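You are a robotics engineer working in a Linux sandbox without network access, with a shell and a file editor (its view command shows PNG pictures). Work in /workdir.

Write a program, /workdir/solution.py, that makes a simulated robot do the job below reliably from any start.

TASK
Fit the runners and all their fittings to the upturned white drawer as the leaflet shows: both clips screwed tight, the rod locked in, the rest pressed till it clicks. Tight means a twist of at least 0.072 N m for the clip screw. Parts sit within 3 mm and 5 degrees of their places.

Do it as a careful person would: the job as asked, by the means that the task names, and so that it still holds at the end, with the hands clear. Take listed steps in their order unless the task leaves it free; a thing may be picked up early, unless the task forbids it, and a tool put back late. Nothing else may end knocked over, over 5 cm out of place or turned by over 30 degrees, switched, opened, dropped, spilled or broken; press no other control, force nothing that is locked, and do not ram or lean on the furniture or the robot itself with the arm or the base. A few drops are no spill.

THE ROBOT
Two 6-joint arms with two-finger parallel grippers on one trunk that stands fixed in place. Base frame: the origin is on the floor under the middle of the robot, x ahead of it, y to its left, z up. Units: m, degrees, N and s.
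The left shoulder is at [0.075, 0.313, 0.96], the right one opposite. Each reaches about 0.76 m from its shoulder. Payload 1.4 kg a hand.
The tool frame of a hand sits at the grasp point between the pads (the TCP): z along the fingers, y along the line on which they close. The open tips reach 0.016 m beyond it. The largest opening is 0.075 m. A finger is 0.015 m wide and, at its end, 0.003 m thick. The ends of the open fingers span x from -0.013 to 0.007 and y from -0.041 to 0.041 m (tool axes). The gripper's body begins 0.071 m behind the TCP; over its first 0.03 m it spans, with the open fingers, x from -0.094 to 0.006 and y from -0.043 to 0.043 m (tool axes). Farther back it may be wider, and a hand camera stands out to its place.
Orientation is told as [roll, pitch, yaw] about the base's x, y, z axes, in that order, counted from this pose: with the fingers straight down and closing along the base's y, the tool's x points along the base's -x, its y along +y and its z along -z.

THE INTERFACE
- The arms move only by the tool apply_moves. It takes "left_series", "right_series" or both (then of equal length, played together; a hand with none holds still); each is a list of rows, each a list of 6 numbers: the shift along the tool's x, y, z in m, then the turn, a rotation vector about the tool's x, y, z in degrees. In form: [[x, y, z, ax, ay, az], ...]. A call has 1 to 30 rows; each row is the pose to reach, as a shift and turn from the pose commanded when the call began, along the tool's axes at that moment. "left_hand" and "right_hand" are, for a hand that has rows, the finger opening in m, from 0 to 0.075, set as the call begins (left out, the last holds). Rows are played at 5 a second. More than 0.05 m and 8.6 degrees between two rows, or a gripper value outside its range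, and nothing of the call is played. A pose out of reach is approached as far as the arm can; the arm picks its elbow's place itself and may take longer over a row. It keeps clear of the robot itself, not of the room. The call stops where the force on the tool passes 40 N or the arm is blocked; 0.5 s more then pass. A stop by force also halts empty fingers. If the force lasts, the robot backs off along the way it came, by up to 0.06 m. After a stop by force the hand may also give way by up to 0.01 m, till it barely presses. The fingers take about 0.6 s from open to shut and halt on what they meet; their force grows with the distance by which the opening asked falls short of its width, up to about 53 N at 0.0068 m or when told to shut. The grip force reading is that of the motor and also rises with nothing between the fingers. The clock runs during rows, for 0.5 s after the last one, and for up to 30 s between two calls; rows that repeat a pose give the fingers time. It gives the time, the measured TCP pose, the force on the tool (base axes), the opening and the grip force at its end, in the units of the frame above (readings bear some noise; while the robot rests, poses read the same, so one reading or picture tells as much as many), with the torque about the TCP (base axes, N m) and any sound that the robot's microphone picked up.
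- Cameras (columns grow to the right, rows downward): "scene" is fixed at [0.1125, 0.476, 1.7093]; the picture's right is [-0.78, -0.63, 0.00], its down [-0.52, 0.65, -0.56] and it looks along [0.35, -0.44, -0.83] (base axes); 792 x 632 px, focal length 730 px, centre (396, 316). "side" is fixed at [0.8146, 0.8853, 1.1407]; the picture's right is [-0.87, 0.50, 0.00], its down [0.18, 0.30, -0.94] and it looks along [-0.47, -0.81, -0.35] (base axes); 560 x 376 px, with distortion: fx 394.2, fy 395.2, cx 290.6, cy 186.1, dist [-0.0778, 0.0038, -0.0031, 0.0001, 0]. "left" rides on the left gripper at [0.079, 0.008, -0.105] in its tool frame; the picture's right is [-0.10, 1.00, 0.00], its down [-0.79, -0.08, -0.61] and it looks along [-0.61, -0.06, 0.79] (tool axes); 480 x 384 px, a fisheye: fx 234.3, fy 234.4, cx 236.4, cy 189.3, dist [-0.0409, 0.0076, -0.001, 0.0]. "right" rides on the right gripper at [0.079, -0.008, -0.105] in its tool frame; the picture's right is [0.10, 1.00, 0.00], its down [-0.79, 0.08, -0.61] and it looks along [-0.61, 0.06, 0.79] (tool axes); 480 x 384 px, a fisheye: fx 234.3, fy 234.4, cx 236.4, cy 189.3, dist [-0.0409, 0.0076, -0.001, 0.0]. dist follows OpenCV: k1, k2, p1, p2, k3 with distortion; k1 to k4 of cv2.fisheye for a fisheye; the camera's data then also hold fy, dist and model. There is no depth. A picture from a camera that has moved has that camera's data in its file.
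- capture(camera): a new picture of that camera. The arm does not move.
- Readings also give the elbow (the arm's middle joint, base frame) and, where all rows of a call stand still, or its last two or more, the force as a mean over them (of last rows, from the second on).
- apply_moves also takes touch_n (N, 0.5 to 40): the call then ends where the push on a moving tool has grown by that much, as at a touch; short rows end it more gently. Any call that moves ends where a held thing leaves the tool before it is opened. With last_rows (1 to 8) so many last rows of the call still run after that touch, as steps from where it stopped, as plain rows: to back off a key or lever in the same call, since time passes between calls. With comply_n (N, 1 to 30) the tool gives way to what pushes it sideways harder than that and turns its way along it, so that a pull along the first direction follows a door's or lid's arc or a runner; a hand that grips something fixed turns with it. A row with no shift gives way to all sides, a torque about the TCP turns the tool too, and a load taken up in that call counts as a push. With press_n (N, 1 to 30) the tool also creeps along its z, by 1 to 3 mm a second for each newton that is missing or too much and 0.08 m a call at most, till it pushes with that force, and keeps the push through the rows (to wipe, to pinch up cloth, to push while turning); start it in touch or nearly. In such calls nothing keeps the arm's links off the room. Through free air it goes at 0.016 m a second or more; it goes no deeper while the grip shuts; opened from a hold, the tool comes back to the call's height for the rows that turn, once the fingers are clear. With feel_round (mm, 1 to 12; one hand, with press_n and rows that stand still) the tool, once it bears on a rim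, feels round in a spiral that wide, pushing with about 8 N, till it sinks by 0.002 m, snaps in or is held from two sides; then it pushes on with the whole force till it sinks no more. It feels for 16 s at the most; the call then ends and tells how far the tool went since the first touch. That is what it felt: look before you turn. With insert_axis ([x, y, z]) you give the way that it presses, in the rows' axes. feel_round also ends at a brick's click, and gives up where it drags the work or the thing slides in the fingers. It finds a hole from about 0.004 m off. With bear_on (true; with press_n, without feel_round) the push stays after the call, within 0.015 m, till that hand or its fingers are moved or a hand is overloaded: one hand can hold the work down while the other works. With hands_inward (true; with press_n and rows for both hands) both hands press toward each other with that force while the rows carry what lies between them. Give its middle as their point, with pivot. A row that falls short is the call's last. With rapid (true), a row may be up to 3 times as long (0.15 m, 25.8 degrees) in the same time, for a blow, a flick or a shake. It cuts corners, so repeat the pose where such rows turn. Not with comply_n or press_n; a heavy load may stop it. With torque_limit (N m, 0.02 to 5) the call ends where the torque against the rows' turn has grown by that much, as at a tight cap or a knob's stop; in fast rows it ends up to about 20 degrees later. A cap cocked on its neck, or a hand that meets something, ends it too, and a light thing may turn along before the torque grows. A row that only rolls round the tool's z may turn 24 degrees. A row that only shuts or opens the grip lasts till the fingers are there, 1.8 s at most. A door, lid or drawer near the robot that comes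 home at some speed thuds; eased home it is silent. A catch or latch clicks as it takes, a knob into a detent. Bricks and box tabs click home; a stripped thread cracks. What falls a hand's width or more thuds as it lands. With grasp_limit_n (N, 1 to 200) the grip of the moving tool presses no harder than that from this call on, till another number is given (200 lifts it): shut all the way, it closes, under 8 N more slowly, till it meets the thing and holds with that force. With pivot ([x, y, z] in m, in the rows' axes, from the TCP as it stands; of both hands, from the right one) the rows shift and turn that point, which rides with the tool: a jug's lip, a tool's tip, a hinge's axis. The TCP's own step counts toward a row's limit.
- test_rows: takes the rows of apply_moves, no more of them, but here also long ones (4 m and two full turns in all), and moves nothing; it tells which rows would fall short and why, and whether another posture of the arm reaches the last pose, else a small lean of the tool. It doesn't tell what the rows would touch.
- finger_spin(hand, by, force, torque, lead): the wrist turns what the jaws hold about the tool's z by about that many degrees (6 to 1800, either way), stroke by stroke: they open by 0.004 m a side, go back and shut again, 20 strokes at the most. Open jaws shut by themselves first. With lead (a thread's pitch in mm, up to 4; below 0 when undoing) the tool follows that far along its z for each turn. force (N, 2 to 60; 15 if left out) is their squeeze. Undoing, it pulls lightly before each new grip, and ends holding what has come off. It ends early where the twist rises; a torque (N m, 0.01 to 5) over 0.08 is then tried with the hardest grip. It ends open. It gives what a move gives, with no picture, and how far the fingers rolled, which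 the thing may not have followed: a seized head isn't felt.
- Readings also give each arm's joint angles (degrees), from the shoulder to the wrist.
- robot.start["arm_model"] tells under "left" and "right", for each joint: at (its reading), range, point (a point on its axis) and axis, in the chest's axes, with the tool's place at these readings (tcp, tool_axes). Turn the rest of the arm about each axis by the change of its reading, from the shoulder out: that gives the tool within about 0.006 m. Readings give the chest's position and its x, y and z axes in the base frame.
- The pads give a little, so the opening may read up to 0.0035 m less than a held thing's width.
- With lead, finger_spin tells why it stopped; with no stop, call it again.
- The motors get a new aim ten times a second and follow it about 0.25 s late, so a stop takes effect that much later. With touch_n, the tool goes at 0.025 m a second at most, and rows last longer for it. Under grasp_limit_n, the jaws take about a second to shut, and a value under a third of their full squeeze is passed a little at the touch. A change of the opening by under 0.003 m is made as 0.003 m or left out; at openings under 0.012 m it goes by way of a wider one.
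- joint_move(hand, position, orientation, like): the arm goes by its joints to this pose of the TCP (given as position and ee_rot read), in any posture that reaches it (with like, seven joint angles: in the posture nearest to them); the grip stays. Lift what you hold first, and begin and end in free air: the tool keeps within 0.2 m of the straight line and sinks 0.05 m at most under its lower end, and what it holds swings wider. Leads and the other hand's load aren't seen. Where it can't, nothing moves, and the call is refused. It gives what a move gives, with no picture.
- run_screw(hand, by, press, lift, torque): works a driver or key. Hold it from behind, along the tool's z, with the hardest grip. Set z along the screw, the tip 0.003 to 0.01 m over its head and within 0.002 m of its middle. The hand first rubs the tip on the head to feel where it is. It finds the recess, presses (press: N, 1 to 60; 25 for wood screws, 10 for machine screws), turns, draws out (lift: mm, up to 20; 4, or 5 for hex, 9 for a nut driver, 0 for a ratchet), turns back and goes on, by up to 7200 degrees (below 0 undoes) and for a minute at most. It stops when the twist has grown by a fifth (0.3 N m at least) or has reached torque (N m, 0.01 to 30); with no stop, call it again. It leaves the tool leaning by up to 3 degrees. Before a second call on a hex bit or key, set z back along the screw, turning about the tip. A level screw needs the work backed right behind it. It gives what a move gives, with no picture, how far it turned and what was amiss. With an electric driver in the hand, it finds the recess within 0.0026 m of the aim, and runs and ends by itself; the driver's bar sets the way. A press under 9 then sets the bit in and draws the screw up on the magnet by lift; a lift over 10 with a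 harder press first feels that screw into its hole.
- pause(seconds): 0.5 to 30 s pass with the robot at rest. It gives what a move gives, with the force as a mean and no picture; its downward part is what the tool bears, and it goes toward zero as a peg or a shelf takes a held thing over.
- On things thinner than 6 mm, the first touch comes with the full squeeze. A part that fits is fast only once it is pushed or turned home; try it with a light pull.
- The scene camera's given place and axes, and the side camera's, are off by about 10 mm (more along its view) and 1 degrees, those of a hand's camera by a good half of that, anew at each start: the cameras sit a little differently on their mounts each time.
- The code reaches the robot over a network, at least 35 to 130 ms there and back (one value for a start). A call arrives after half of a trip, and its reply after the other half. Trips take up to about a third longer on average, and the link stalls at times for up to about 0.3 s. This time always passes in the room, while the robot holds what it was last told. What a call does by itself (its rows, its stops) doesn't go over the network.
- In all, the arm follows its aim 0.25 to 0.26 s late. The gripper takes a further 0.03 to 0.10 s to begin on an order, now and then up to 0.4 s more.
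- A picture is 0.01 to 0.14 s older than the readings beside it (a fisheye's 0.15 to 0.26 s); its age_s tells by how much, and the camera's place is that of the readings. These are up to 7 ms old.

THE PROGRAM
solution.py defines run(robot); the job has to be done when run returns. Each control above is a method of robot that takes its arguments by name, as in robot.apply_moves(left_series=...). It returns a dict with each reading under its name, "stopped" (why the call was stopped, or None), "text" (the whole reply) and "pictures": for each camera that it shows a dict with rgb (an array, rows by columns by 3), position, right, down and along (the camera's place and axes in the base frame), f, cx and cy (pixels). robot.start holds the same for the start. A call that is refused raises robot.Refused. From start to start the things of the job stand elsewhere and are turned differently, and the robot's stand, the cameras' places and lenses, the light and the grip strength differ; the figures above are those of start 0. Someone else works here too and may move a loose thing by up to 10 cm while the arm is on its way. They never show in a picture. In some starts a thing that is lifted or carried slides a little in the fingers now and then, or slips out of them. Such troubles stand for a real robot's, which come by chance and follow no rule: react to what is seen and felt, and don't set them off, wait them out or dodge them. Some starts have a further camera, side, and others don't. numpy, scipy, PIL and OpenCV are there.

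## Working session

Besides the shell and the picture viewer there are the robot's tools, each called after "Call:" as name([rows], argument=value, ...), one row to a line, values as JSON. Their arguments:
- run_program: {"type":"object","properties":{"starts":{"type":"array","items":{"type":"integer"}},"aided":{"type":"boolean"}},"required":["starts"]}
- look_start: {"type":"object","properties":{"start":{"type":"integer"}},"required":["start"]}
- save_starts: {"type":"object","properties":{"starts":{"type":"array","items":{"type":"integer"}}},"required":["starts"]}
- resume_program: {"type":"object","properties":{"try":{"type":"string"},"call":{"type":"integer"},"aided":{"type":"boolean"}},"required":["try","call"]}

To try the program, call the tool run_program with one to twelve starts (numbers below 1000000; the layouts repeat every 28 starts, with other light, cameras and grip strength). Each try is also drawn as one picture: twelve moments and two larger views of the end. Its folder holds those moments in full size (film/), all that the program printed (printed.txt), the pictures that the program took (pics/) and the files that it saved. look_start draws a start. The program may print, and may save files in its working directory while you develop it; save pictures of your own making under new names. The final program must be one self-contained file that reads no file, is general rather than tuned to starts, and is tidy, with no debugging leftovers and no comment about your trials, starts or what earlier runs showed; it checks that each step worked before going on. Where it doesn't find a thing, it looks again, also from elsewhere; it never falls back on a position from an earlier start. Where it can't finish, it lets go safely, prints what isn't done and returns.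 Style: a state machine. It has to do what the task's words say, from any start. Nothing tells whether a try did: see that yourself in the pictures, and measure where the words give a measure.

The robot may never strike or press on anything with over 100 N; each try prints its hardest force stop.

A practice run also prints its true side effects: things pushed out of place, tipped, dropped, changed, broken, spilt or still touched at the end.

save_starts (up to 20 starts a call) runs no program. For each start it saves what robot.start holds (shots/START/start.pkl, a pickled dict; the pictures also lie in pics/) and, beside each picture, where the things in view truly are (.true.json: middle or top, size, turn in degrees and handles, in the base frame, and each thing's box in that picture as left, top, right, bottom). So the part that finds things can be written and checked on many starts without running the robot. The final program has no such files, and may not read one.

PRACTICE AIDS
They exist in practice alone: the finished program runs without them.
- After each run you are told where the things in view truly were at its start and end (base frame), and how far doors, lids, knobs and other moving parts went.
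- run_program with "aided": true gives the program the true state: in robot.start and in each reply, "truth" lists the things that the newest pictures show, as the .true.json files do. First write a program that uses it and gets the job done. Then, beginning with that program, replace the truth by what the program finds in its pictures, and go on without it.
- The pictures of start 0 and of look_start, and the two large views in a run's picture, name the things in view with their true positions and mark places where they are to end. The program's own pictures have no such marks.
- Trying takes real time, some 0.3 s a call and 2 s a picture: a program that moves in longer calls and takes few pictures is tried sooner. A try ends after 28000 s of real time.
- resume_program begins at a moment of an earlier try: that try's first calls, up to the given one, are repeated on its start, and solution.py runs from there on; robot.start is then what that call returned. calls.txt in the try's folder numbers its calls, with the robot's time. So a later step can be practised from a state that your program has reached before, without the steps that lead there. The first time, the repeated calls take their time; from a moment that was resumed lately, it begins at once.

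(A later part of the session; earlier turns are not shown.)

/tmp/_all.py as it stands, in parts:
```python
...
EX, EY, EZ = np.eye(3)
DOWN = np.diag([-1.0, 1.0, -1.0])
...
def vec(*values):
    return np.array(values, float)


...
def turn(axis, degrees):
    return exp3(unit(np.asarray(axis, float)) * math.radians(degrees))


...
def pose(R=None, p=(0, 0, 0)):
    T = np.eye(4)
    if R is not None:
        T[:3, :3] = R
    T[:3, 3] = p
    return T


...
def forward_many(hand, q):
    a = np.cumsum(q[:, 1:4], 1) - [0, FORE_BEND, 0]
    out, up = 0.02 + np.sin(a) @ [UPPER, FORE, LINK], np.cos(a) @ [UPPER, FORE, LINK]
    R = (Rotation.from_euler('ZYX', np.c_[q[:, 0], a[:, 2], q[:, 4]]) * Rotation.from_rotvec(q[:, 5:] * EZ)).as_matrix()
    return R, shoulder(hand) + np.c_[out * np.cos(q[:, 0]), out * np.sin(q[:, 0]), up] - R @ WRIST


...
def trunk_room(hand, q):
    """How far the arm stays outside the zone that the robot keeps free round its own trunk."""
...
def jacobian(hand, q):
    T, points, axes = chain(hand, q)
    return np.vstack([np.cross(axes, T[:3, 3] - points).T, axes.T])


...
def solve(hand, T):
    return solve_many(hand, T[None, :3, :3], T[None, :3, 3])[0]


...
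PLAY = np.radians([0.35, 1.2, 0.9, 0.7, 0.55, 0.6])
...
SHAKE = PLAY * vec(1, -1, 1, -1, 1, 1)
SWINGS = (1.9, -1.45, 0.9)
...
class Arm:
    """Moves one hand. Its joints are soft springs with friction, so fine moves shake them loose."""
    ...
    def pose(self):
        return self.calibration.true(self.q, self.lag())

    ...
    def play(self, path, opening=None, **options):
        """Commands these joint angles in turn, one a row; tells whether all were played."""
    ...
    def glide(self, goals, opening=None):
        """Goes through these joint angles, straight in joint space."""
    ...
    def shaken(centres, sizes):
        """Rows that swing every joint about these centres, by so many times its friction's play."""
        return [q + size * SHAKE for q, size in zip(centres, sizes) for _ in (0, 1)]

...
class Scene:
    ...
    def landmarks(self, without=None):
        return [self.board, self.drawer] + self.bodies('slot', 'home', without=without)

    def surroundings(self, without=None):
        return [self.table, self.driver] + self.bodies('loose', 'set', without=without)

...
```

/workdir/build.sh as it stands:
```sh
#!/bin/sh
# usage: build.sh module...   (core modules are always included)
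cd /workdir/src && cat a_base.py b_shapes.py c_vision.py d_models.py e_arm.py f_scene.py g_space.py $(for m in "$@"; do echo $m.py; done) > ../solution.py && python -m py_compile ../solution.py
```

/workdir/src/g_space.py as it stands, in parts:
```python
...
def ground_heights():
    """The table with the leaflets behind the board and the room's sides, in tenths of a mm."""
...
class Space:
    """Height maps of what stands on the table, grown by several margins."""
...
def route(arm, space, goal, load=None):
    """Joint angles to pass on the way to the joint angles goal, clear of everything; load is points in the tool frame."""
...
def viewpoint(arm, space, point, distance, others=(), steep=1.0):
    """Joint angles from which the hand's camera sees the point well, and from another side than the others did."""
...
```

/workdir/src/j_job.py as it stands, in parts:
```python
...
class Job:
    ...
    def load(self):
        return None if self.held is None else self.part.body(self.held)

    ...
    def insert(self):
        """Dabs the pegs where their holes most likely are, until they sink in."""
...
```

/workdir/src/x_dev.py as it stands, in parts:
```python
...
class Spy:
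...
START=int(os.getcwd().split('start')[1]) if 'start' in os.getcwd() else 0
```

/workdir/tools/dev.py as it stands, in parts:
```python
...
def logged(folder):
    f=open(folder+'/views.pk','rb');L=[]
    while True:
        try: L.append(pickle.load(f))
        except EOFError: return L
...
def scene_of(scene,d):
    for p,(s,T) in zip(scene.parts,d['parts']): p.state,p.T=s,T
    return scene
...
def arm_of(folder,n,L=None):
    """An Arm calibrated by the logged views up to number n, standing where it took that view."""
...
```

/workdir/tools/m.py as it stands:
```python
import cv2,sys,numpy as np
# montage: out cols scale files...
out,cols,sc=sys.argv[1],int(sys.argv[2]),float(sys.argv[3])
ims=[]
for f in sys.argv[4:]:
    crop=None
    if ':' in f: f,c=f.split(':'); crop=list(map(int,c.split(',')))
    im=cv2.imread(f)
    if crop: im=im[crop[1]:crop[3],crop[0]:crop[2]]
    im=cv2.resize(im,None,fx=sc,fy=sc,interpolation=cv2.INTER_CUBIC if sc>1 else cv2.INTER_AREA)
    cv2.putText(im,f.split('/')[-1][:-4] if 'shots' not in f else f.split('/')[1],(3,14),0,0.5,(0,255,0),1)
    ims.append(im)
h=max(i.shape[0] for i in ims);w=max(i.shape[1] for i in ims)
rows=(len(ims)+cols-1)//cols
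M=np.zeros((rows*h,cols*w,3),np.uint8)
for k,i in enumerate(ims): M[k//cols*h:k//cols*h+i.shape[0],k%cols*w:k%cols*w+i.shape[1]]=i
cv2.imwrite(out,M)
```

```bash
cd /workdir; sed -n '/^# -.*kinem/,$p' src/a_base.py | head -130; head -c 600 runs/024_start30/calls.txt; grep -n "^19[5-9]\|^20[0-2]" runs/024_start30/calls.txt | cut -c1-200
```

```text
# ---------------------------------------------------------------- arm kinematics

UPPER, FORE, LINK, FORE_BEND = 0.264, 0.25226, 0.074, math.radians(13.76)
WRIST = vec(-0.044, 0, -0.1663)
LOW = np.radians([-140, -88, 2, -88, -88, -118])
HIGH = np.radians([140, 118, 175, 88, 88, 118])
LEAST_BEND = 13
SIGN = {'left': 1, 'right': -1}


def rot_x(a):
    c, s = math.cos(a), math.sin(a)
    return np.array([[1, 0, 0], [0, c, -s], [0, s, c]])


def rot_y(a):
    c, s = math.cos(a), math.sin(a)
    return np.array([[c, 0, s], [0, 1, 0], [-s, 0, c]])


def rot_z(a):
    c, s = math.cos(a), math.sin(a)
    return np.array([[c, -s, 0], [s, c, 0], [0, 0, 1]])


def shoulder(hand):
    return vec(0.06, 0.3 * SIGN[hand], 0.96)


def chain(hand, q):
    """The tool's pose, and a point on each joint's axis with that axis."""
    Z = rot_z(q[0])
    along = lambda a: Z @ vec(math.sin(a), 0, math.cos(a))
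    p1 = shoulder(hand) + 0.02 * Z[:, 0]
    p2 = p1 + UPPER * along(q[1])
    p3 = p2 + FORE * along(q[1] + q[2] - FORE_BEND)
    p4 = p3 + LINK * along(q[1] + q[2] + q[3])
    R4 = Z @ rot_y(q[1] + q[2] + q[3])
    R = R4 @ rot_x(q[4]) @ rot_z(q[5])
    points = np.array([shoulder(hand), p1, p2, p3, p4, p4])
    axes = np.array([EZ, Z[:, 1], Z[:, 1], Z[:, 1], R4[:, 0], R[:, 2]])
    return pose(R, p4 - R @ WRIST), points, axes


def forward(hand, q):
    return chain(hand, q)[0]


def forward_many(hand, q):
    a = np.cumsum(q[:, 1:4], 1) - [0, FORE_BEND, 0]
    out, up = 0.02 + np.sin(a) @ [UPPER, FORE, LINK], np.cos(a) @ [UPPER, FORE, LINK]
    R = (Rotation.from_euler('ZYX', np.c_[q[:, 0], a[:, 2], q[:, 4]]) * Rotation.from_rotvec(q[:, 5:] * EZ)).as_matrix()
    return R, shoulder(hand) + np.c_[out * np.cos(q[:, 0]), out * np.sin(q[:, 0]), up] - R @ WRIST


def levers(q):
    """How far the hand's weight hangs out from each joint."""
    a = np.cumsum(q[:, 1:4], 1) - [0, FORE_BEND, 0]
    c, s = np.cos(q[:, 4]), np.sin(q[:, 4])
    x, y = 0.014 * np.cos(q[:, 5]), 0.014 * np.sin(q[:, 5])
    out = np.sin(a) * [UPPER, FORE, LINK]
    out[:, 2] += np.cos(a[:, 2]) * x + np.sin(a[:, 2]) * (y * s + 0.0663 * c)
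    return np.c_[0 * x, np.cumsum(out[:, ::-1], 1)[:, ::-1], (0.0663 * s - y * c) * np.cos(a[:, 2]), 0 * x]


def balls_at(hand, R, p, q):
    """Centres of the balls that cover the camera, the hand's motor (two) and the wrist (three)."""
    on_hand = np.array([[87, 8.5 * SIGN[hand], -115], [-44, 0, -110], [-44, 0, -140]]) * MM @ R.transpose(0, 2, 1) + p[:, None]
    wrist = p + R @ WRIST
    across = np.cos(q[:, 5:]) * R[:, :, 0] - np.sin(q[:, 5:]) * R[:, :, 1]
    knuckle = wrist - LINK * (np.sin(q[:, 4:5]) * np.cross(R[:, :, 2], across) + np.cos(q[:, 4:5]) * R[:, :, 2])
    return np.concatenate([on_hand, np.stack([wrist, wrist - 0.06 * across, knuckle], 1)], 1)


def trunk_room(hand, q):
    """How far the arm stays outside the zone that the robot keeps free round its own trunk."""
    R, p = forward_many(hand, q)
    corners = np.array([[x, side * y, z] for x, y, z in ((0, 38, 0), (-85, 35, -75), (0, 50, -70)) for side in (1, -1)]) * MM
    P = np.concatenate([balls_at(hand, R, p, q), corners @ R.transpose(0, 2, 1) + p[:, None]], 1)
    bar = np.stack([P[..., 0] - 0.157, np.abs(P[..., 1]) - 0.43, np.abs(P[..., 2] - 0.824) - 0.031], -1)
    bar = np.linalg.norm(np.maximum(bar, 0), axis=-1) + np.minimum(bar.max(-1), 0)
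    column = np.hypot(np.hypot(P[..., 0] - 0.06, np.abs(P[..., 1]) - 0.3), np.maximum(0.85 - P[..., 2], 0)) - 0.055
    return (np.minimum(bar, column) - vec(21, 37, 30, 34, 50, 55, 20, 20, 33, 33, 22, 22) * MM).min(1)


def room_of(hand, q):
    """Degrees to the nearest joint limit, to the stretched elbow or, roughly, to the trunk."""
    room = np.minimum(np.degrees(np.minimum(q - LOW, HIGH - q).min(1)), (np.degrees(q[:, 2] - FORE_BEND) - LEAST_BEND) / 2)
    near = np.flatnonzero((room > -3) & (q[:, 2] > 1.5))
    if len(near):
        room[near] = np.minimum(room[near], trunk_room(hand, q[near]) / (2.5 * MM))
    return room


def jacobian(hand, q):
    T, points, axes = chain(hand, q)
    return np.vstack([np.cross(axes, T[:3, 3] - points).T, axes.T])


def solve_many(hand, R, p):
    """Elbow-up joint angles for many tool poses; one that is out of reach gets a stretched elbow."""
    w = p + R @ WRIST - shoulder(hand)
    q0 = np.arctan2(w[:, 1], w[:, 0])
    c, s = np.cos(q0)[:, None], np.sin(q0)[:, None]
    radial, side = c * R[:, 0] + s * R[:, 1], c * R[:, 1] - s * R[:, 0]
    q4 = -np.arcsin(np.clip(side[:, 2], -1, 1))
    q5 = np.arctan2(side[:, 0], side[:, 1])
    total = np.arctan2(radial[:, 2], R[:, 2, 2]) % (2 * math.pi)
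    r = np.hypot(w[:, 0], w[:, 1]) - 0.02 - LINK * np.sin(total)
    z = w[:, 2] - LINK * np.cos(total)
    bend = np.arccos(np.clip((r * r + z * z - UPPER ** 2 - FORE ** 2) / (2 * UPPER * FORE), -1, 1))
    q1 = np.arctan2(r, z) - np.arctan2(FORE * np.sin(bend), UPPER + FORE * np.cos(bend))
    return np.stack([q0, q1, bend + FORE_BEND, total - q1 - bend - FORE_BEND, q4, q5], 1)


def solve(hand, T):
    return solve_many(hand, T[None, :3, :3], T[None, :3, 3])[0]


def read_pose(hand, reply):
    return pose(from_rpy(reply[hand + '_ee_rot']), reply[hand + '_position'])


def rows_of(start, poses):
    back = inv(start)
    steps = [back @ T for T in poses]
    return [[float(v) for v in np.r_[S[:3, 3], np.degrees(log3(S[:3, :3]))]] for S in steps]

1 3.5 s apply_moves
2 4.7 s apply_moves
3 4.8 s capture
4 8.4 s apply_moves
5 8.5 s capture
6 10.9 s apply_moves
7 11.0 s capture
8 13.1 s apply_moves
9 13.2 s capture
10 16.3 s apply_moves
11 16.4 s capture
12 21.2 s apply_moves
13 21.2 s capture
14 28.5 s apply_moves
15 28.5 s capture
16 33.5 s apply_moves
17 33.5 s capture
18 37.7 s apply_moves
19 37.8 s capture
20 41.7 s apply_moves
21 41.7 s capture
22 46.8 s apply_moves
23 46.8 s capture
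24 52.7 s apply_moves
25 52.8 s capture
26 57.9 s apply_moves
27 59.2 s apply_moves
28 59.2 s capture
29 61.7 s apply_moves
30 61.8 s capture
31 64.5 s 195:195 445.9 s apply_moves
196:196 445.9 s capture
197:197 449.9 s apply_moves
198:198 453.1 s apply_moves
199:199 453.2 s capture
200:200 456.4 s apply_moves
201:201 458.4 s apply_moves
202:202 461.3 s apply_moves
```

```bash
cd /workdir
cat > src/x_e1.py <<'E'
def note(*a): pass
def note_view(*a): pass
def run(robot):
    robot=Spy(robot);board=pose(None,(0.45,0,0.72));arm=Arm(robot,'left',board);rng=np.random.default_rng(START);out=[]
    V={'A':[(1.9,2),(-1.45,2),(0.9,2)],'B':[(-2.2,2),(1.0,2)],'C':[(2.2,2),(-2.2,2),(1.0,2)],'D':[(2,2),(-1.7,2),(1.45,2),(-1.25,2),(1.05,2),(-0.85,2),(0.6,2)],
       'E':[(-2.2,3),(1.0,3)],'F':[(s*(-1)**i,1) for i,s in enumerate(np.linspace(3.2,0.8,12))]}
    for k,T in enumerate([pose(DOWN,(0.3,0.25,0.88)),pose(turn(EY,-15)@DOWN,(0.48,0.05,0.89)),pose(turn(EY,-45)@turn(EZ,20)@DOWN,(0.66,0.2,0.86))]):
        goal=solve('left',T);arm.glide([goal])
        for rep in range(5):
            for name,v in V.items():
                first=goal+rng.normal(size=6)*1.5*PLAY
                arm.play([first]*2+[goal+s*SHAKE for s,n in v for _ in range(n)]+[goal])
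                out.append((k,name,arm.q-goal,jacobian('left',goal)))
    pickle.dump(out,open('e.pk','wb'))
E
sh build.sh x_dev x_e1
```

```text
(no output)
```

Call:
run_program(starts=[1,30,33])

```text
start 1: the program ran to its end; ended at 264 s after 93 calls; force stops 0; side effects: none; picture: runs/025_start1/film.png
truly, at the start (base frame, m): left locking clip middle [0.388, 0.22, 0.741], turned -90.0 degrees; right locking clip middle [0.388, -0.35, 0.741], turned -90.0 degrees; pinion rod middle [0.503, 0.33, 0.756], turned 0.0 degrees; clip screw middle [0.368, 0.28, 0.739], turned -90.0 degrees; release lever middle [0.692, 0.131, 0.727], turned -10.0 degrees; height wheel middle [0.553, 0.381, 0.731], turned 175.0 degrees; left runner middle [0.503, 0.147, 0.754], turned -90.0 degrees; end buffer middle [0.316, 0.209, 0.728], turned -178.0 degrees; soft close damper middle [0.569, 0.21, 0.743], turned -90.0 degrees; white rod bearing middle [0.543, 0.265, 0.746], turned -90.0 degrees; rod lock middle [0.608, 0.265, 0.74], turned -90.0 degrees; release lever middle [0.687, -0.373, 0.727], turned -20.0 degrees; height wheel middle [0.423, -0.41, 0.739], turned -90.0 degrees; right runner middle [0.503, -0.277, 0.754], turned -90.0 degrees; end buffer middle [0.69, -0.217, 0.728], turned -108.0 degrees; soft close damper middle [0.568, -0.34, 0.743], turned -90.0 degrees
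truly, at the end (base frame, m): left locking clip middle [0.388, 0.22, 0.741], turned -90.0 degrees; right locking clip middle [0.388, -0.35, 0.741], turned -90.0 degrees; pinion rod middle [0.503, 0.33, 0.756], turned 0.0 degrees; clip screw middle [0.368, 0.28, 0.739], turned -90.0 degrees; release lever middle [0.692, 0.131, 0.727], turned -10.0 degrees; height wheel middle [0.553, 0.381, 0.731], turned 175.0 degrees; left runner middle [0.503, 0.147, 0.754], turned -90.0 degrees; end buffer middle [0.316, 0.209, 0.728], turned -178.0 degrees; soft close damper middle [0.569, 0.21, 0.743], turned -90.0 degrees; white rod bearing middle [0.543, 0.265, 0.746], turned -90.0 degrees; rod lock middle [0.608, 0.265, 0.74], turned -90.0 degrees; release lever middle [0.687, -0.373, 0.727], turned -20.0 degrees; height wheel middle [0.423, -0.41, 0.739], turned -90.0 degrees; right runner middle [0.503, -0.277, 0.754], turned -90.0 degrees; end buffer middle [0.69, -0.217, 0.728], turned -108.0 degrees; soft close damper middle [0.568, -0.34, 0.743], turned -90.0 degrees

start 30: the program ran to its end; ended at 260 s after 93 calls; force stops 0; side effects: none; picture: runs/025_start30/film.png
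truly, at the start (base frame, m): left locking clip middle [0.338, 0.27, 0.741], turned -90.0 degrees; right locking clip middle [0.338, -0.3, 0.741], turned -90.0 degrees; pinion rod middle [0.453, 0.38, 0.756], turned 0.0 degrees; clip screw middle [0.318, 0.33, 0.739], turned -90.0 degrees; release lever middle [0.43, 0.437, 0.727], turned -88.0 degrees; height wheel middle [0.373, 0.33, 0.739], turned -90.0 degrees; left runner middle [0.453, 0.197, 0.754], turned -90.0 degrees; end buffer middle [0.346, 0.432, 0.728], turned -115.0 degrees; soft close damper middle [0.519, 0.26, 0.743], turned -90.0 degrees; white rod bearing middle [0.529, 0.436, 0.731], turned -140.0 degrees; rod lock middle [0.651, 0.329, 0.727], turned -61.0 degrees; release lever middle [0.422, -0.3, 0.743], turned -90.0 degrees; height wheel middle [0.461, -0.468, 0.731], turned 2.0 degrees; right runner middle [0.453, -0.227, 0.754], turned -90.0 degrees; end buffer middle [0.639, -0.11, 0.728], turned -7.0 degrees; soft close damper middle [0.518, -0.29, 0.743], turned -90.0 degrees
truly, at the end (base frame, m): left locking clip middle [0.338, 0.27, 0.741], turned -90.0 degrees; right locking clip middle [0.338, -0.3, 0.741], turned -90.0 degrees; pinion rod middle [0.453, 0.38, 0.756], turned 0.0 degrees; clip screw middle [0.318, 0.33, 0.739], turned -90.0 degrees; release lever middle [0.43, 0.437, 0.727], turned -88.0 degrees; height wheel middle [0.373, 0.33, 0.739], turned -90.0 degrees; left runner middle [0.453, 0.197, 0.754], turned -90.0 degrees; end buffer middle [0.346, 0.432, 0.728], turned -115.0 degrees; soft close damper middle [0.519, 0.26, 0.743], turned -90.0 degrees; white rod bearing middle [0.529, 0.436, 0.731], turned -140.0 degrees; rod lock middle [0.651, 0.329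, 0.727], turned -61.0 degrees; release lever middle [0.422, -0.3, 0.743], turned -90.0 degrees; height wheel middle [0.461, -0.468, 0.731], turned 2.0 degrees; right runner middle [0.453, -0.227, 0.754], turned -90.0 degrees; end buffer middle [0.639, -0.11, 0.728], turned -7.0 degrees; soft close damper middle [0.518, -0.29, 0.743], turned -90.0 degrees

start 33: the program ran to its end; ended at 261 s after 93 calls; force stops 0; side effects: none; picture: runs/025_start33/film.png
truly, at the start (base frame, m): left locking clip middle [0.338, 0.32, 0.741], turned -90.0 degrees; right locking clip middle [0.338, -0.25, 0.741], turned -90.0 degrees; pinion rod middle [0.453, 0.43, 0.756], turned 0.0 degrees; clip screw middle [0.318, 0.38, 0.739], turned -90.0 degrees; release lever middle [0.422, 0.32, 0.743], turned -90.0 degrees; height wheel middle [0.669, 0.409, 0.728], turned 94.0 degrees; left runner middle [0.453, 0.247, 0.754], turned -90.0 degrees; end buffer middle [0.375, 0.479, 0.728], turned 130.0 degrees; soft close damper middle [0.646, 0.333, 0.728], turned 178.0 degrees; white rod bearing middle [0.493, 0.365, 0.746], turned -90.0 degrees; rod lock middle [0.558, 0.365, 0.74], turned -90.0 degrees; release lever middle [0.422, -0.25, 0.743], turned -90.0 degrees; height wheel middle [0.269, -0.332, 0.728], turned -14.0 degrees; right runner middle [0.453, -0.177, 0.754], turned -90.0 degrees; end buffer middle [0.64, -0.349, 0.728], turned 113.0 degrees; soft close damper middle [0.518, -0.24, 0.743], turned -90.0 degrees
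truly, at the end (base frame, m): left locking clip middle [0.338, 0.32, 0.741], turned -90.0 degrees; right locking clip middle [0.338, -0.25, 0.741], turned -90.0 degrees; pinion rod middle [0.453, 0.43, 0.756], turned 0.0 degrees; clip screw middle [0.318, 0.38, 0.739], turned -90.0 degrees; release lever middle [0.422, 0.32, 0.743], turned -90.0 degrees; height wheel middle [0.669, 0.409, 0.728], turned 94.0 degrees; left runner middle [0.453, 0.247, 0.754], turned -90.0 degrees; end buffer middle [0.375, 0.479, 0.728], turned 130.0 degrees; soft close damper middle [0.646, 0.333, 0.728], turned 178.0 degrees; white rod bearing middle [0.493, 0.365, 0.746], turned -90.0 degrees; rod lock middle [0.558, 0.365, 0.74], turned -90.0 degrees; release lever middle [0.422, -0.25, 0.743], turned -90.0 degrees; height wheel middle [0.269, -0.332, 0.728], turned -14.0 degrees; right runner middle [0.453, -0.177, 0.754], turned -90.0 degrees; end buffer middle [0.64, -0.349, 0.728], turned 113.0 degrees; soft close damper middle [0.518, -0.24, 0.743], turned -90.0 degrees
```

```bash
cd /workdir; cat > tools/e.py <<'E'
import pickle,numpy as np,sys
np.set_printoptions(precision=2,suppress=True,linewidth=200)
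import glob
D=[pickle.load(open(f,'rb')) for f in sorted(glob.glob(f'runs/{sys.argv[1]}_*/e.pk'))]
for name in sorted({d[1] for d in D[0]}):
    W=[];M=[];Q=[];QM=[]
    for d in D:
        for k in sorted({x[0] for x in d}):
            e=np.array([x[2] for x in d if x[:2]==(k,name)]);J=[x[3] for x in d if x[0]==k][0]
            t=e@J[:3].T*1e3;W.append(t.var(0,ddof=1));M.append(t.mean(0));Q.append(np.degrees(e).var(0,ddof=1));QM.append(np.degrees(e).mean(0))
    print(name,'within mm',np.sqrt(np.mean(W,0)),'mean',np.mean(M,0),'sd of means',np.std(M,0),'| within deg',np.sqrt(np.mean(Q,0)),'mean',np.mean(QM,0),'sd',np.std(QM,0))
E
python tools/e.py 025
```

```text
A within mm [1.39 0.87 2.17] mean [-0.63  0.52 -0.83] sd of means [0.63 0.46 1.44] | within deg [0.12 0.24 0.53 0.25 0.1  0.12] mean [ 0.02 -0.04  0.23 -0.07 -0.    0.04] sd [0.06 0.16 0.21 0.12 0.07 0.09]
B within mm [1.27 0.89 1.83] mean [-2.13  0.72 -5.75] sd of means [0.78 0.77 4.35] | within deg [0.1  0.3  0.55 0.26 0.11 0.14] mean [-0.04  0.43  0.29  0.08 -0.16 -0.13] sd [0.04 0.47 0.26 0.11 0.05 0.1 ]
C within mm [1.53 0.96 2.27] mean [-1.55  0.63 -4.83] sd of means [1.12 0.72 4.06] | within deg [0.13 0.29 0.51 0.31 0.09 0.15] mean [-0.03  0.34  0.27 -0.02 -0.13 -0.11] sd [0.06 0.41 0.3  0.1  0.08 0.07]
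D within mm [0.96 0.76 2.39] mean [-1.03  0.65 -1.9 ] sd of means [0.37 0.3  1.34] | within deg [0.09 0.32 0.37 0.2  0.09 0.13] mean [ 0.03  0.03  0.37 -0.17 -0.01  0.05] sd [0.04 0.15 0.11 0.08 0.04 0.07]
E within mm [1.08 0.71 1.29] mean [-2.07  0.31 -5.9 ] sd of means [1.09 0.67 4.26] | within deg [0.09 0.31 0.54 0.3  0.08 0.13] mean [-0.08  0.41  0.33 -0.   -0.13 -0.08] sd [0.05 0.43 0.25 0.17 0.08 0.1 ]
F within mm [1.05 0.64 2.12] mean [-1.12  0.39 -1.55] sd of means [0.8  0.5  2.12] | within deg [0.08 0.25 0.4  0.19 0.08 0.11] mean [-0.    0.02  0.31 -0.1  -0.02  0.04] sd [0.04 0.16 0.34 0.17 0.04 0.04]
```

```bash
cd /workdir; python - <<'E'
import pickle,numpy as np,glob
np.set_printoptions(precision=2,suppress=True,linewidth=220)
D=[pickle.load(open(f,'rb')) for f in sorted(glob.glob('runs/025_*/e.pk'))]
for name in 'EAD':
  for k in range(3):
    print(name,k,*[' | '.join(' '.join(f'{v:5.2f}' for v in np.degrees([x[2][j] for x in d if x[:2]==(k,name)])) for d in D)+f'  j{j}\n' for j in (1,2)],end='')
E
```

```text
E 0  0.00 -0.12 -0.13 -0.29 -0.11 | -0.26 -0.22 -0.14 -0.40 -0.34 |  0.29 -0.10 -0.07 -0.28 -0.38  j1
  0.04  0.30  0.13  0.58  0.37 |  0.46  0.12  0.07 -0.04  0.30 |  0.03  0.05  0.55  0.09  0.15  j2
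E 1  0.21  0.96  0.94  0.44  0.26 |  0.48  0.60  0.91  1.00  0.03 |  1.29 -0.00 -0.06  0.94  0.73  j1
  1.09  0.18  0.30  1.39  1.52 |  0.41  0.27  0.33 -0.03  1.41 | -0.61  1.56  1.79 -0.18  0.10  j2
E 2  1.42  0.98  0.57  1.17  0.95 |  0.34  0.53  0.60  0.82  0.64 |  1.09  0.52  0.86  0.76  0.92  j1
 -0.62  0.15  0.49  0.15 -0.08 |  0.79  0.32 -0.21 -0.15  0.69 | -0.68  0.80  0.14  0.27  0.14  j2
A 0 -0.30  0.06  0.01  0.09  0.15 | -0.13  0.32 -0.01  0.17 -0.06 |  0.09 -0.18 -0.22  0.19  0.01  j1
  0.69  0.10  0.38  0.06  0.06 |  0.13 -0.23 -0.13  0.01  0.22 |  0.22  0.04  0.10 -0.30  0.15  j2
A 1  0.95 -0.26 -0.17 -0.11 -0.01 |  0.25 -0.29 -0.01 -0.17 -0.19 | -0.75 -0.15 -0.50 -0.24 -0.52  j1
 -1.13  1.68  0.06  0.44  0.80 | -0.61  0.48 -0.04  0.86  0.22 |  1.06  0.30  0.46  0.40  1.08  j2
A 2  0.29  0.23 -0.04  0.01  0.32 |  0.16 -0.09 -0.27  0.16 -0.07 | -0.21  0.01 -0.33  0.09  0.09  j1
  1.09  0.16  0.54  0.72 -0.30 | -0.43 -0.02  0.33 -0.44  0.62 | -0.56  0.61  0.31 -0.55  0.62  j2
D 0 -0.14  0.35  0.09 -0.01  0.31 | -0.14  0.06  0.05 -0.23  0.15 |  0.02 -0.16  0.08  0.12 -0.22  j1
  0.38 -0.07  0.20  0.40 -0.02 |  0.31  0.17  0.08  0.53  0.16 |  0.36  0.45  0.37  0.34  0.41  j2
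D 1  1.20  0.28  0.21 -0.37  0.55 |  0.29 -0.14 -0.18 -0.33 -0.30 | -0.36  0.13  0.14  0.21 -0.15  j1
  0.00  0.98 -0.12  0.74 -0.01 | -0.04  0.69  0.22  0.59  0.35 |  0.78  0.43  0.64 -0.23  0.89  j2
D 2  0.34 -0.11  0.01  0.48 -0.28 |  0.49 -0.09  0.18 -0.39 -0.71 | -0.10  0.09 -0.03  0.19 -0.44  j1
  0.74  0.95  0.81  0.23 -0.06 |  0.21  0.29 -0.26  0.69  1.18 |  0.32  0.65 -0.03  0.16  0.80  j2
```

```bash
cd /workdir; cat > src/x_e1.py <<'E'
def note(*a): pass
def note_view(*a): pass
def run(robot):
    robot=Spy(robot);board=pose(None,(0.45,0,0.72));arm=Arm(robot,'left',board);rng=np.random.default_rng(START);out=[]
    P={'a':[(1.9,2),(-1.45,2),(0.9,2)],'b':[(-2.2,2),(1.0,2)],'r':[(-2.2,2),(-1,1),(0,1),(0.5,1),(1.0,2)],'f':[(s*(-1)**i,1) for i,s in enumerate(np.linspace(3.2,1.0,8))]}
    for k,T in enumerate([pose(turn(EY,-15)@DOWN,(0.48,0.05,0.89)),pose(turn(EY,-45)@turn(EZ,20)@DOWN,(0.66,0.2,0.86))]):
        goal=solve('left',T);arm.glide([goal]);arm.play(arm.shaken([goal]*3,SWINGS)+[goal])
        for js in ((0,1),(2,),(3,4,5)):
          m=np.isin(np.arange(6),js)
          for rep in range(5):
            for name,v in P.items():
                g=goal+m*rng.normal(size=6)*0.3*PLAY;before=arm.q
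                arm.play([g+s*SHAKE*m for s,n in v for _ in range(n)]+[g])
                out.append((k,str(js)+name,np.where(m,arm.q-g,arm.q-before),jacobian('left',goal)))
    pickle.dump(out,open('e.pk','wb'))
E
sh build.sh x_dev x_e1
```

```text
(no output)
```

Call:
run_program(starts=[1,30], aided=true)

```text
start 1: the program ran to its end; ended at 267 s after 124 calls; force stops 0; side effects: none; picture: runs/026_start1/film.png
truly, at the start (base frame, m): left locking clip middle [0.388, 0.22, 0.741], turned -90.0 degrees; right locking clip middle [0.388, -0.35, 0.741], turned -90.0 degrees; pinion rod middle [0.503, 0.33, 0.756], turned 0.0 degrees; clip screw middle [0.368, 0.28, 0.739], turned -90.0 degrees; release lever middle [0.692, 0.131, 0.727], turned -10.0 degrees; height wheel middle [0.553, 0.381, 0.731], turned 175.0 degrees; left runner middle [0.503, 0.147, 0.754], turned -90.0 degrees; end buffer middle [0.316, 0.209, 0.728], turned -178.0 degrees; soft close damper middle [0.569, 0.21, 0.743], turned -90.0 degrees; white rod bearing middle [0.543, 0.265, 0.746], turned -90.0 degrees; rod lock middle [0.608, 0.265, 0.74], turned -90.0 degrees; release lever middle [0.687, -0.373, 0.727], turned -20.0 degrees; height wheel middle [0.423, -0.41, 0.739], turned -90.0 degrees; right runner middle [0.503, -0.277, 0.754], turned -90.0 degrees; end buffer middle [0.69, -0.217, 0.728], turned -108.0 degrees; soft close damper middle [0.568, -0.34, 0.743], turned -90.0 degrees
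truly, at the end (base frame, m): left locking clip middle [0.388, 0.22, 0.741], turned -90.0 degrees; right locking clip middle [0.388, -0.35, 0.741], turned -90.0 degrees; pinion rod middle [0.503, 0.33, 0.756], turned 0.0 degrees; clip screw middle [0.368, 0.28, 0.739], turned -90.0 degrees; release lever middle [0.692, 0.131, 0.727], turned -10.0 degrees; height wheel middle [0.553, 0.381, 0.731], turned 175.0 degrees; left runner middle [0.503, 0.147, 0.754], turned -90.0 degrees; end buffer middle [0.316, 0.209, 0.728], turned -178.0 degrees; soft close damper middle [0.569, 0.21, 0.743], turned -90.0 degrees; white rod bearing middle [0.543, 0.265, 0.746], turned -90.0 degrees; rod lock middle [0.608, 0.265, 0.74], turned -90.0 degrees; release lever middle [0.687, -0.373, 0.727], turned -20.0 degrees; height wheel middle [0.423, -0.41, 0.739], turned -90.0 degrees; right runner middle [0.503, -0.277, 0.754], turned -90.0 degrees; end buffer middle [0.69, -0.217, 0.728], turned -108.0 degrees; soft close damper middle [0.568, -0.34, 0.743], turned -90.0 degrees

start 30: the program ran to its end; ended at 260 s after 124 calls; force stops 0; side effects: none; picture: runs/026_start30/film.png
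truly, at the start (base frame, m): left locking clip middle [0.338, 0.27, 0.741], turned -90.0 degrees; right locking clip middle [0.338, -0.3, 0.741], turned -90.0 degrees; pinion rod middle [0.453, 0.38, 0.756], turned 0.0 degrees; clip screw middle [0.318, 0.33, 0.739], turned -90.0 degrees; release lever middle [0.43, 0.437, 0.727], turned -88.0 degrees; height wheel middle [0.373, 0.33, 0.739], turned -90.0 degrees; left runner middle [0.453, 0.197, 0.754], turned -90.0 degrees; end buffer middle [0.346, 0.432, 0.728], turned -115.0 degrees; soft close damper middle [0.519, 0.26, 0.743], turned -90.0 degrees; white rod bearing middle [0.529, 0.436, 0.731], turned -140.0 degrees; rod lock middle [0.651, 0.329, 0.727], turned -61.0 degrees; release lever middle [0.422, -0.3, 0.743], turned -90.0 degrees; height wheel middle [0.461, -0.468, 0.731], turned 2.0 degrees; right runner middle [0.453, -0.227, 0.754], turned -90.0 degrees; end buffer middle [0.639, -0.11, 0.728], turned -7.0 degrees; soft close damper middle [0.518, -0.29, 0.743], turned -90.0 degrees
truly, at the end (base frame, m): left locking clip middle [0.338, 0.27, 0.741], turned -90.0 degrees; right locking clip middle [0.338, -0.3, 0.741], turned -90.0 degrees; pinion rod middle [0.453, 0.38, 0.756], turned 0.0 degrees; clip screw middle [0.318, 0.33, 0.739], turned -90.0 degrees; release lever middle [0.43, 0.437, 0.727], turned -88.0 degrees; height wheel middle [0.373, 0.33, 0.739], turned -90.0 degrees; left runner middle [0.453, 0.197, 0.754], turned -90.0 degrees; end buffer middle [0.346, 0.432, 0.728], turned -115.0 degrees; soft close damper middle [0.519, 0.26, 0.743], turned -90.0 degrees; white rod bearing middle [0.529, 0.436, 0.731], turned -140.0 degrees; rod lock middle [0.651, 0.329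, 0.727], turned -61.0 degrees; release lever middle [0.422, -0.3, 0.743], turned -90.0 degrees; height wheel middle [0.461, -0.468, 0.731], turned 2.0 degrees; right runner middle [0.453, -0.227, 0.754], turned -90.0 degrees; end buffer middle [0.639, -0.11, 0.728], turned -7.0 degrees; soft close damper middle [0.518, -0.29, 0.743], turned -90.0 degrees
```

```bash
cd /workdir; python tools/e.py 026
```

```text
(0, 1)a within mm [1.55 0.92 3.53] mean [0.19 0.24 0.76] sd of means [0.65 0.45 0.69] | within deg [0.09 0.32 0.47 0.21 0.04 0.04] mean [ 0.02 -0.11  0.06 -0.06  0.01 -0.01] sd [0.05 0.07 0.2  0.07 0.03 0.02]
(0, 1)b within mm [1.46 1.56 3.29] mean [-1.26 -0.67 -7.39] sd of means [0.8  0.64 2.64] | within deg [0.1  0.31 0.66 0.22 0.05 0.04] mean [-0.09  0.86 -0.15  0.08  0.03  0.02] sd [0.05 0.14 0.28 0.09 0.02 0.03]
(0, 1)f within mm [2.19 0.94 4.86] mean [-0.33  0.06 -0.86] sd of means [0.68 0.7  2.21] | within deg [0.08 0.24 0.57 0.21 0.05 0.05] mean [-0.01  0.07  0.01  0.01 -0.03  0.  ] sd [0.05 0.11 0.26 0.12 0.02 0.03]
(0, 1)r within mm [1.37 1.4  3.32] mean [-1.32 -0.13 -6.08] sd of means [0.47 0.41 0.94] | within deg [0.09 0.27 0.64 0.33 0.06 0.05] mean [-0.07  0.64  0.02  0.04 -0.01 -0.01] sd [0.05 0.16 0.24 0.11 0.01 0.01]
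(2,)a within mm [1.83 0.93 2.75] mean [-1.05  0.27 -1.51] sd of means [1.28 0.43 1.99] | within deg [0.06 0.07 0.44 0.17 0.07 0.04] mean [-0.02 -0.    0.27 -0.01 -0.02  0.  ] sd [0.03 0.02 0.29 0.05 0.04 0.01]
(2,)b within mm [2.09 1.23 2.67] mean [-1.45  0.58 -1.88] sd of means [0.11 0.27 0.24] | within deg [0.07 0.06 0.57 0.1  0.06 0.04] mean [-0.   -0.02  0.39 -0.03 -0.01 -0.01] sd [0.01 0.02 0.04 0.04 0.03 0.02]
(2,)f within mm [1.65 0.81 2.21] mean [-1.7   0.56 -2.17] sd of means [1.28 0.21 1.86] | within deg [0.07 0.08 0.39 0.23 0.05 0.04] mean [ 0.   -0.01  0.38  0.02  0.02  0.01] sd [0.03 0.03 0.33 0.1  0.02 0.02]
(2,)r within mm [1.69 0.97 2.25] mean [-2.24  0.96 -3.16] sd of means [0.7  0.63 0.95] | within deg [0.06 0.07 0.47 0.13 0.06 0.04] mean [ 0.02  0.01  0.55  0.01  0.01 -0.  ] sd [0.02 0.02 0.17 0.04 0.02 0.03]
(3, 4, 5)a within mm [0.9  0.82 0.55] mean [ 0.28 -0.4   0.05] sd of means [0.16 0.15 0.11] | within deg [0.06 0.07 0.18 0.24 0.09 0.11] mean [-0.02  0.03 -0.04 -0.08  0.04  0.04] sd [0.02 0.01 0.05 0.01 0.07 0.07]
(3, 4, 5)b within mm [1.   0.83 0.75] mean [-0.33  0.44 -0.12] sd of means [0.38 0.37 0.32] | within deg [0.06 0.05 0.16 0.24 0.11 0.08] mean [ 0.02 -0.02  0.    0.16 -0.07 -0.08] sd [0.03 0.02 0.05 0.11 0.06 0.14]
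(3, 4, 5)f within mm [0.74 0.66 0.57] mean [ 0.16 -0.17  0.12] sd of means [0.36 0.15 0.24] | within deg [0.06 0.05 0.14 0.19 0.08 0.12] mean [ 0.02 -0.02  0.03 -0.08  0.11  0.1 ] sd [0.01 0.02 0.06 0.09 0.03 0.03]
(3, 4, 5)r within mm [0.69 0.5  0.9 ] mean [-0.32 -0.11 -0.37] sd of means [0.97 0.25 0.53] | within deg [0.06 0.05 0.23 0.2  0.08 0.1 ] mean [-0.03  0.01 -0.01  0.12 -0.09 -0.11] sd [0.02 0.01 0.02 0.24 0.09 0.16]
```

```bash
cd /workdir; grep -v " go \|view \| reach \| stroke \|cover" runs/024_start33/log.txt | cut -c1-150 | awk 'NR<=62 || /TROUBLE|==/' | head -100
```

```text
    0 board [450.7 67.0 720.0]
   20 missing (right wheel right buffer right bearing)
   27 sighting ((right wheel 0.61) (right buffer 0.39) (right bearing 0.37)) 0.01 tilt 41/42 ERR[-2.3 2.3 0.4]
   32 sighting ((right wheel 0.6) (right buffer 0.41) (right bearing 0.4)) 0.01 tilt 41/42 ERR[0.1 -0.0 0.7]
   #20 t=38 apply_moves {'right hand out of reach, approached as far as the arm can': "row 19 (row 19: the arm would meet the robot's body; short by 0
   38 TROUBLE survey Trouble() (survey identify inspect look_at go)
   58 missing (right wheel right buffer right bearing)
   66 sighting ((right wheel 0.61) (right buffer 0.38) (right bearing 0.37)) 0.01 tilt 41/42 ERR[-2.2 2.6 0.3]
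   70 sighting ((right wheel 0.61) (right buffer 0.42) (right bearing 0.41)) 0.03 tilt 41/42 ERR[0.1 -0.1 0.5]
   #41 t=76 apply_moves {'right hand out of reach, approached as far as the arm can': "row 19 (row 19: the arm would meet the robot's body; short by 0
   76 TROUBLE survey Trouble() (survey identify inspect look_at go)
   96 missing (right wheel right buffer right bearing)
  103 sighting ((right wheel 0.62) (right bearing 0.42) (right buffer 0.39)) 0 tilt 41/42 ERR[-2.4 2.9 0.4]
  108 sighting ((right wheel 0.6) (right buffer 0.41) (right bearing 0.39)) 0 tilt 42/42 ERR[0.1 0.3 0.6]
  117 sighting ((right wheel 0.59) (right buffer 0.4) (right bearing 0.36)) 0.01 tilt 41/42 ERR[0.1 -0.1 0.7]
  117 spot [-184.7 -365.9 7.0] -3 right wheel
  128 sighting ((right bearing 0.5) (right buffer 0.24)) 0 tilt 119
  133 sighting ((right bearing 0.66) (right buffer 0.24)) 0.19 tilt 90
  133 spot [193.7 -235.9 7.0] -2.9 right bearing
  141 sighting ((right buffer 0.56)) 0.03 tilt 112/91 ERR[-2.8 -0.7 2.1]
  146 sighting ((right buffer 0.51)) 0.09 tilt 54/91 ERR[0.0 4.0 -1.2]
  150 sighting ((right buffer 0.51)) 0.01 tilt 112/91 ERR[-1.6 0.4 1.4]
  150 spot [186.1 -381.2 7.0] -2.7 right buffer
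  173 missing (left wheel left damper left buffer)
  184 sighting ((left buffer 0.79) (left wheel 0.53)) 0.12 tilt 90/91 ERR[-0.4 -0.3 -0.4]
  184 spot [-79.4 445.2 7.0] -4.7 left buffer
  194 sighting ((left damper 0.74)) 0.09 tilt 90/90 ERR[-0.5 0.2 -0.5]
  194 spot [196.8 289.5 7.0] -1 left damper
  202 sighting ((left wheel 0.77)) 0.21 tilt 179/180 ERR[-0.1 0.6 0.9]
  202 spot [215.8 374.7 7.0] -0.9 left wheel
  202 == right clip slot 0 #103 [-115.0 -285.0 21.0] tilt 0
  206 take 0.2 w52 o66 lean0f cz0.0 tip [-3.2 0.0 2.1] c [0.0 1.0 0.0] 
  209 hover 0.75 True [0.3 0.0 -0.3 -0.1 0.7 0.1] tilt 1/0 ERR[0.3 0.0 -0.3]
  221 shut 0.0512 0.052 49.8
  221 held 0.66 0.66 164 [-0.0 -0.0 0.1 -0.1 1.0 0.0] tilt 2/0 ERR[0.4 0.1 -0.4]
  224 leave (False lean7f cz0.1 [-92.6 -297.9 22.9] tilt 8)
  226 held 0.68 0.68 163 [0.0 0.1 0.0 -0.0 -0.1 -0.0] tilt 8/6 ERR[0.9 0.0 -0.9]
  236 laid [-92.3 -300.4 25.5] TRUE([-93.0 -300.0 26.0] -90 8)
  243 sighting ((right clip 0.78)) 0.15 tilt 8/8 ERR[0.4 0.2 -0.7]
  243 == right clip loose 1 #122 [-92.6 -299.8 25.3] tilt 8
  243 take 0.2 w52 o66 lean8f cz0.0 tip [-3.2 0.0 2.1] c [0.0 1.0 0.0] 
  248 hover 0.76 True [0.7 0.0 -1.1 0.4 0.5 -0.4] tilt 9/8 ERR[1.2 0.2 -1.8]
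  260 shut 0.0512 0.052 49.7
  260 held 0.7 0.7 166 [-0.1 0.1 -0.0 -0.1 -0.2 -0.1] tilt 8/8 ERR[1.3 0.9 -1.8]
  262 leave (True lean0f cz-0.0 [-88.0 -72.0 85.0] tilt 0)
  265 held 0.78 0.78 168 [-0.0 0.1 0.0 -0.1 0.9 -0.2] tilt 1/1 ERR[1.1 0.1 -1.4]
  269 held 0.74 0.74 143 [-0.0 0.0 -0.0 -0.1 -0.1 -0.1] tilt 0/1 ERR[1.2 0.5 -1.4]
  275 dab [0.0 0.0 0.0] [-0.6 1.2 -0.5 -0.0 -0.4 0.0] TRUE([-88.0 -73.0 89.0] -91 1)
  278 push 10 [0.5 0.1 -0.8 0.0 -0.2 -0.0] [-0.8 -2.0 7.4] () TRUE([-88.0 -73.0 89.0] -90 1)
  285 check 0.83 [0.5 -0.3 -0.7 -0.1 0.7 -0.2] () TRUE([-88.0 -73.0 88.0] -90 0)
  285 == right screw slot 0 #142 [-135.0 -345.0 19.0] tilt 0
  285 take 1.8 w9 o23 lean10c cz0.0 tip [1.7 0.0 -0.7] c [0.0 1.0 0.0] 
  289 hover 0.19 True [-0.2 0.0 0.0 -0.0 -0.1 -0.0] tilt 0/0 ERR[-0.2 0.0 0.0]
  289 == right screw lost 1 #144 [-135.0 -345.0 19.0] tilt 0
  298 sighting ((right screw 0.36)) 0.01 tilt 180/0 ERR[-0.1 -1.4 9.5]
  302 sighting ((right screw 0.34)) 0.05 tilt 180/0 ERR[0.3 -1.2 8.5]
  302 spot [-134.5 -346.1 25.0] -0.4 None
  311 sighting ((right screw 0.3)) 0.01 tilt 180/0 ERR[-0.5 0.7 9.2]
  316 sighting ((right screw 0.32)) 0.01 tilt 1/0 ERR[-0.0 1.4 7.2]
  316 spot [-134.5 -343.6 25.0] -2.6 None
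  323 sighting ((right screw 0.34)) 0.04 tilt 180/0 ERR[-0.2 -1.3 9.4]
  327 sighting ((right screw 0.29)) 0 tilt 180/0 ERR[-1.2 -1.2 8.9]
  345 == right screw slot 2 #178 [-135.0 -345.0 19.0] tilt 0
  352 == right screw lost 3 #180 [-135.0 -345.0 19.0] tilt 0
  445 == right screw slot 4 #236 [-135.0 -345.0 19.0] tilt 0
  453 == right screw lost 5 #239 [-135.0 -345.0 19.0] tilt 0
  506 == right screw slot 6 #271 [-135.0 -345.0 19.0] tilt 0
  512 == right screw lost 7 #273 [-135.0 -345.0 19.0] tilt 0
  566 == right screw slot 8 #305 [-135.0 -345.0 19.0] tilt 0
  573 == right screw lost 9 #307 [-135.0 -345.0 19.0] tilt 0
  628 == right screw slot 10 #339 [-135.0 -345.0 19.0] tilt 0
  635 == right screw lost 11 #341 [-135.0 -345.0 19.0] tilt 0
  690 == right screw slot 12 #373 [-135.0 -345.0 19.0] tilt 0
  697 == right screw lost 13 #375 [-135.0 -345.0 19.0] tilt 0
  697 == right lever slot 0 #375 [-31.0 -285.0 23.3] tilt 0
  733 == right lever loose 1 #393 [-93.9 -299.4 30.1] tilt 1
  782 == right wheel loose 0 #415 [-183.9 -367.1 8.7] tilt 41
```

```bash
cd /workdir; cat src/x_probe.py | cut -c1-300; grep -h "meet" runs/024_start33/log.txt | cut -c1-250 | head -2; cat > /tmp/t.py <<'E'
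import sys;sys.path.insert(0,'/workdir/tools')
from dev import *
load('a_base','b_shapes','c_vision','d_models','e_arm','f_scene','g_space')
F='runs/024_start4';L=logged(F);arm=arm_of(F,15,L);sc=scene_of(Scene(),L[14]);sp=Space(ground_heights(),sc.landmarks()+sc.surroundings()[1:])
q=viewpoint(arm,sp,vec(-0.185,0.19,0.008),0.23);stops,f=route(arm,sp,q);print(np.degrees(arm.q));print(np.degrees(np.array(stops)),f)
path=[];arm.play=lambda p,*a,**k:path.extend(p);arm.glide(stops)
P=np.array(path);print(np.c_[np.arange(1,len(P)+1),np.degrees(P),forward_many('left',P)[1]*1e3,trunk_room('left',P)*1e3].round(0)[9:])
E
python /tmp/t.py
```

```text
def run(robot):
    rng=np.random.default_rng(START);h='left';a=Arm(robot,h,np.eye(4));a.glide([a.rest]);out=[]
    q0=solve(h,pose(DOWN,(0.36,0.3,0.9)));a.glide([q0])
    while len(out)<260:
        R=VIEW_ATTITUDES[rng.integers(len(VIEW_ATTITUDES))];p=vec(rng.uniform(0.05,0.33),rng.uniform(-0.05,0.62),rng.uniform(0.72,0.95))
        q=solve(h,pose(R,p))
        if room_of(q[None])[0]<3 or abs(q[5])>1.7: continue
        path=np.linspace(q0,q,31)[1:]
        r=robot.test_rows(left_series=rows_of(a.command,[forward(h,x) for x in path]))
        out.append((path,r['text']))
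    pickle.dump(out,open('probe.pkl','wb'))
   #20 t=38 apply_moves {'right hand out of reach, approached as far as the arm can': "row 19 (row 19: the arm would meet the robot's body; short by 0.002 m and 9.0 degrees)"}
   #41 t=76 apply_moves {'right hand out of reach, approached as far as the arm can': "row 19 (row 19: the arm would meet the robot's body; short by 0.002 m and 9.0 degrees)"}
[-36.0394  57.6839  56.344   52.9335  -8.4715 103.5928]
[[-36.0394  56.3884  51.9131  58.66    -8.4715 103.5928]
 [-36.0394  56.3147  43.4803  67.1665  -8.4715 103.5928]
 [-86.8635  42.9839  74.5303  84.5623  -5.8949  50.5631]
 [-86.8635  46.0835  79.0896  83.6813  -5.8949  50.5631]
 [-86.8635  48.9651  81.2308  78.6585  -5.8949  50.5631]] 0.0
[[ 10. -73.  45.  67.  81.  -6.  64. 225. -55. 884.  35.]
 [ 11. -78.  44.  70.  82.  -6.  60. 190. -47. 885.  18.]
 [ 12. -83.  43.  72.  84.  -6.  55. 156. -37. 888.  15.]
 [ 13. -87.  42.  75.  85.  -5.  50. 125. -23. 892.   8.]
 [ 14. -87.  47.  80.  83.  -6.  50. 127.  -0. 850. -24.]
 [ 15. -87.  50.  82.  78.  -6.  50. 127.   1. 820. -48.]
 [ 16. -87.  50.  82.  78.  -6.  50. 127.   1. 820. -48.]
 [ 17. -87.  50.  82.  78.  -6.  50. 127.   1. 820. -48.]]
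```

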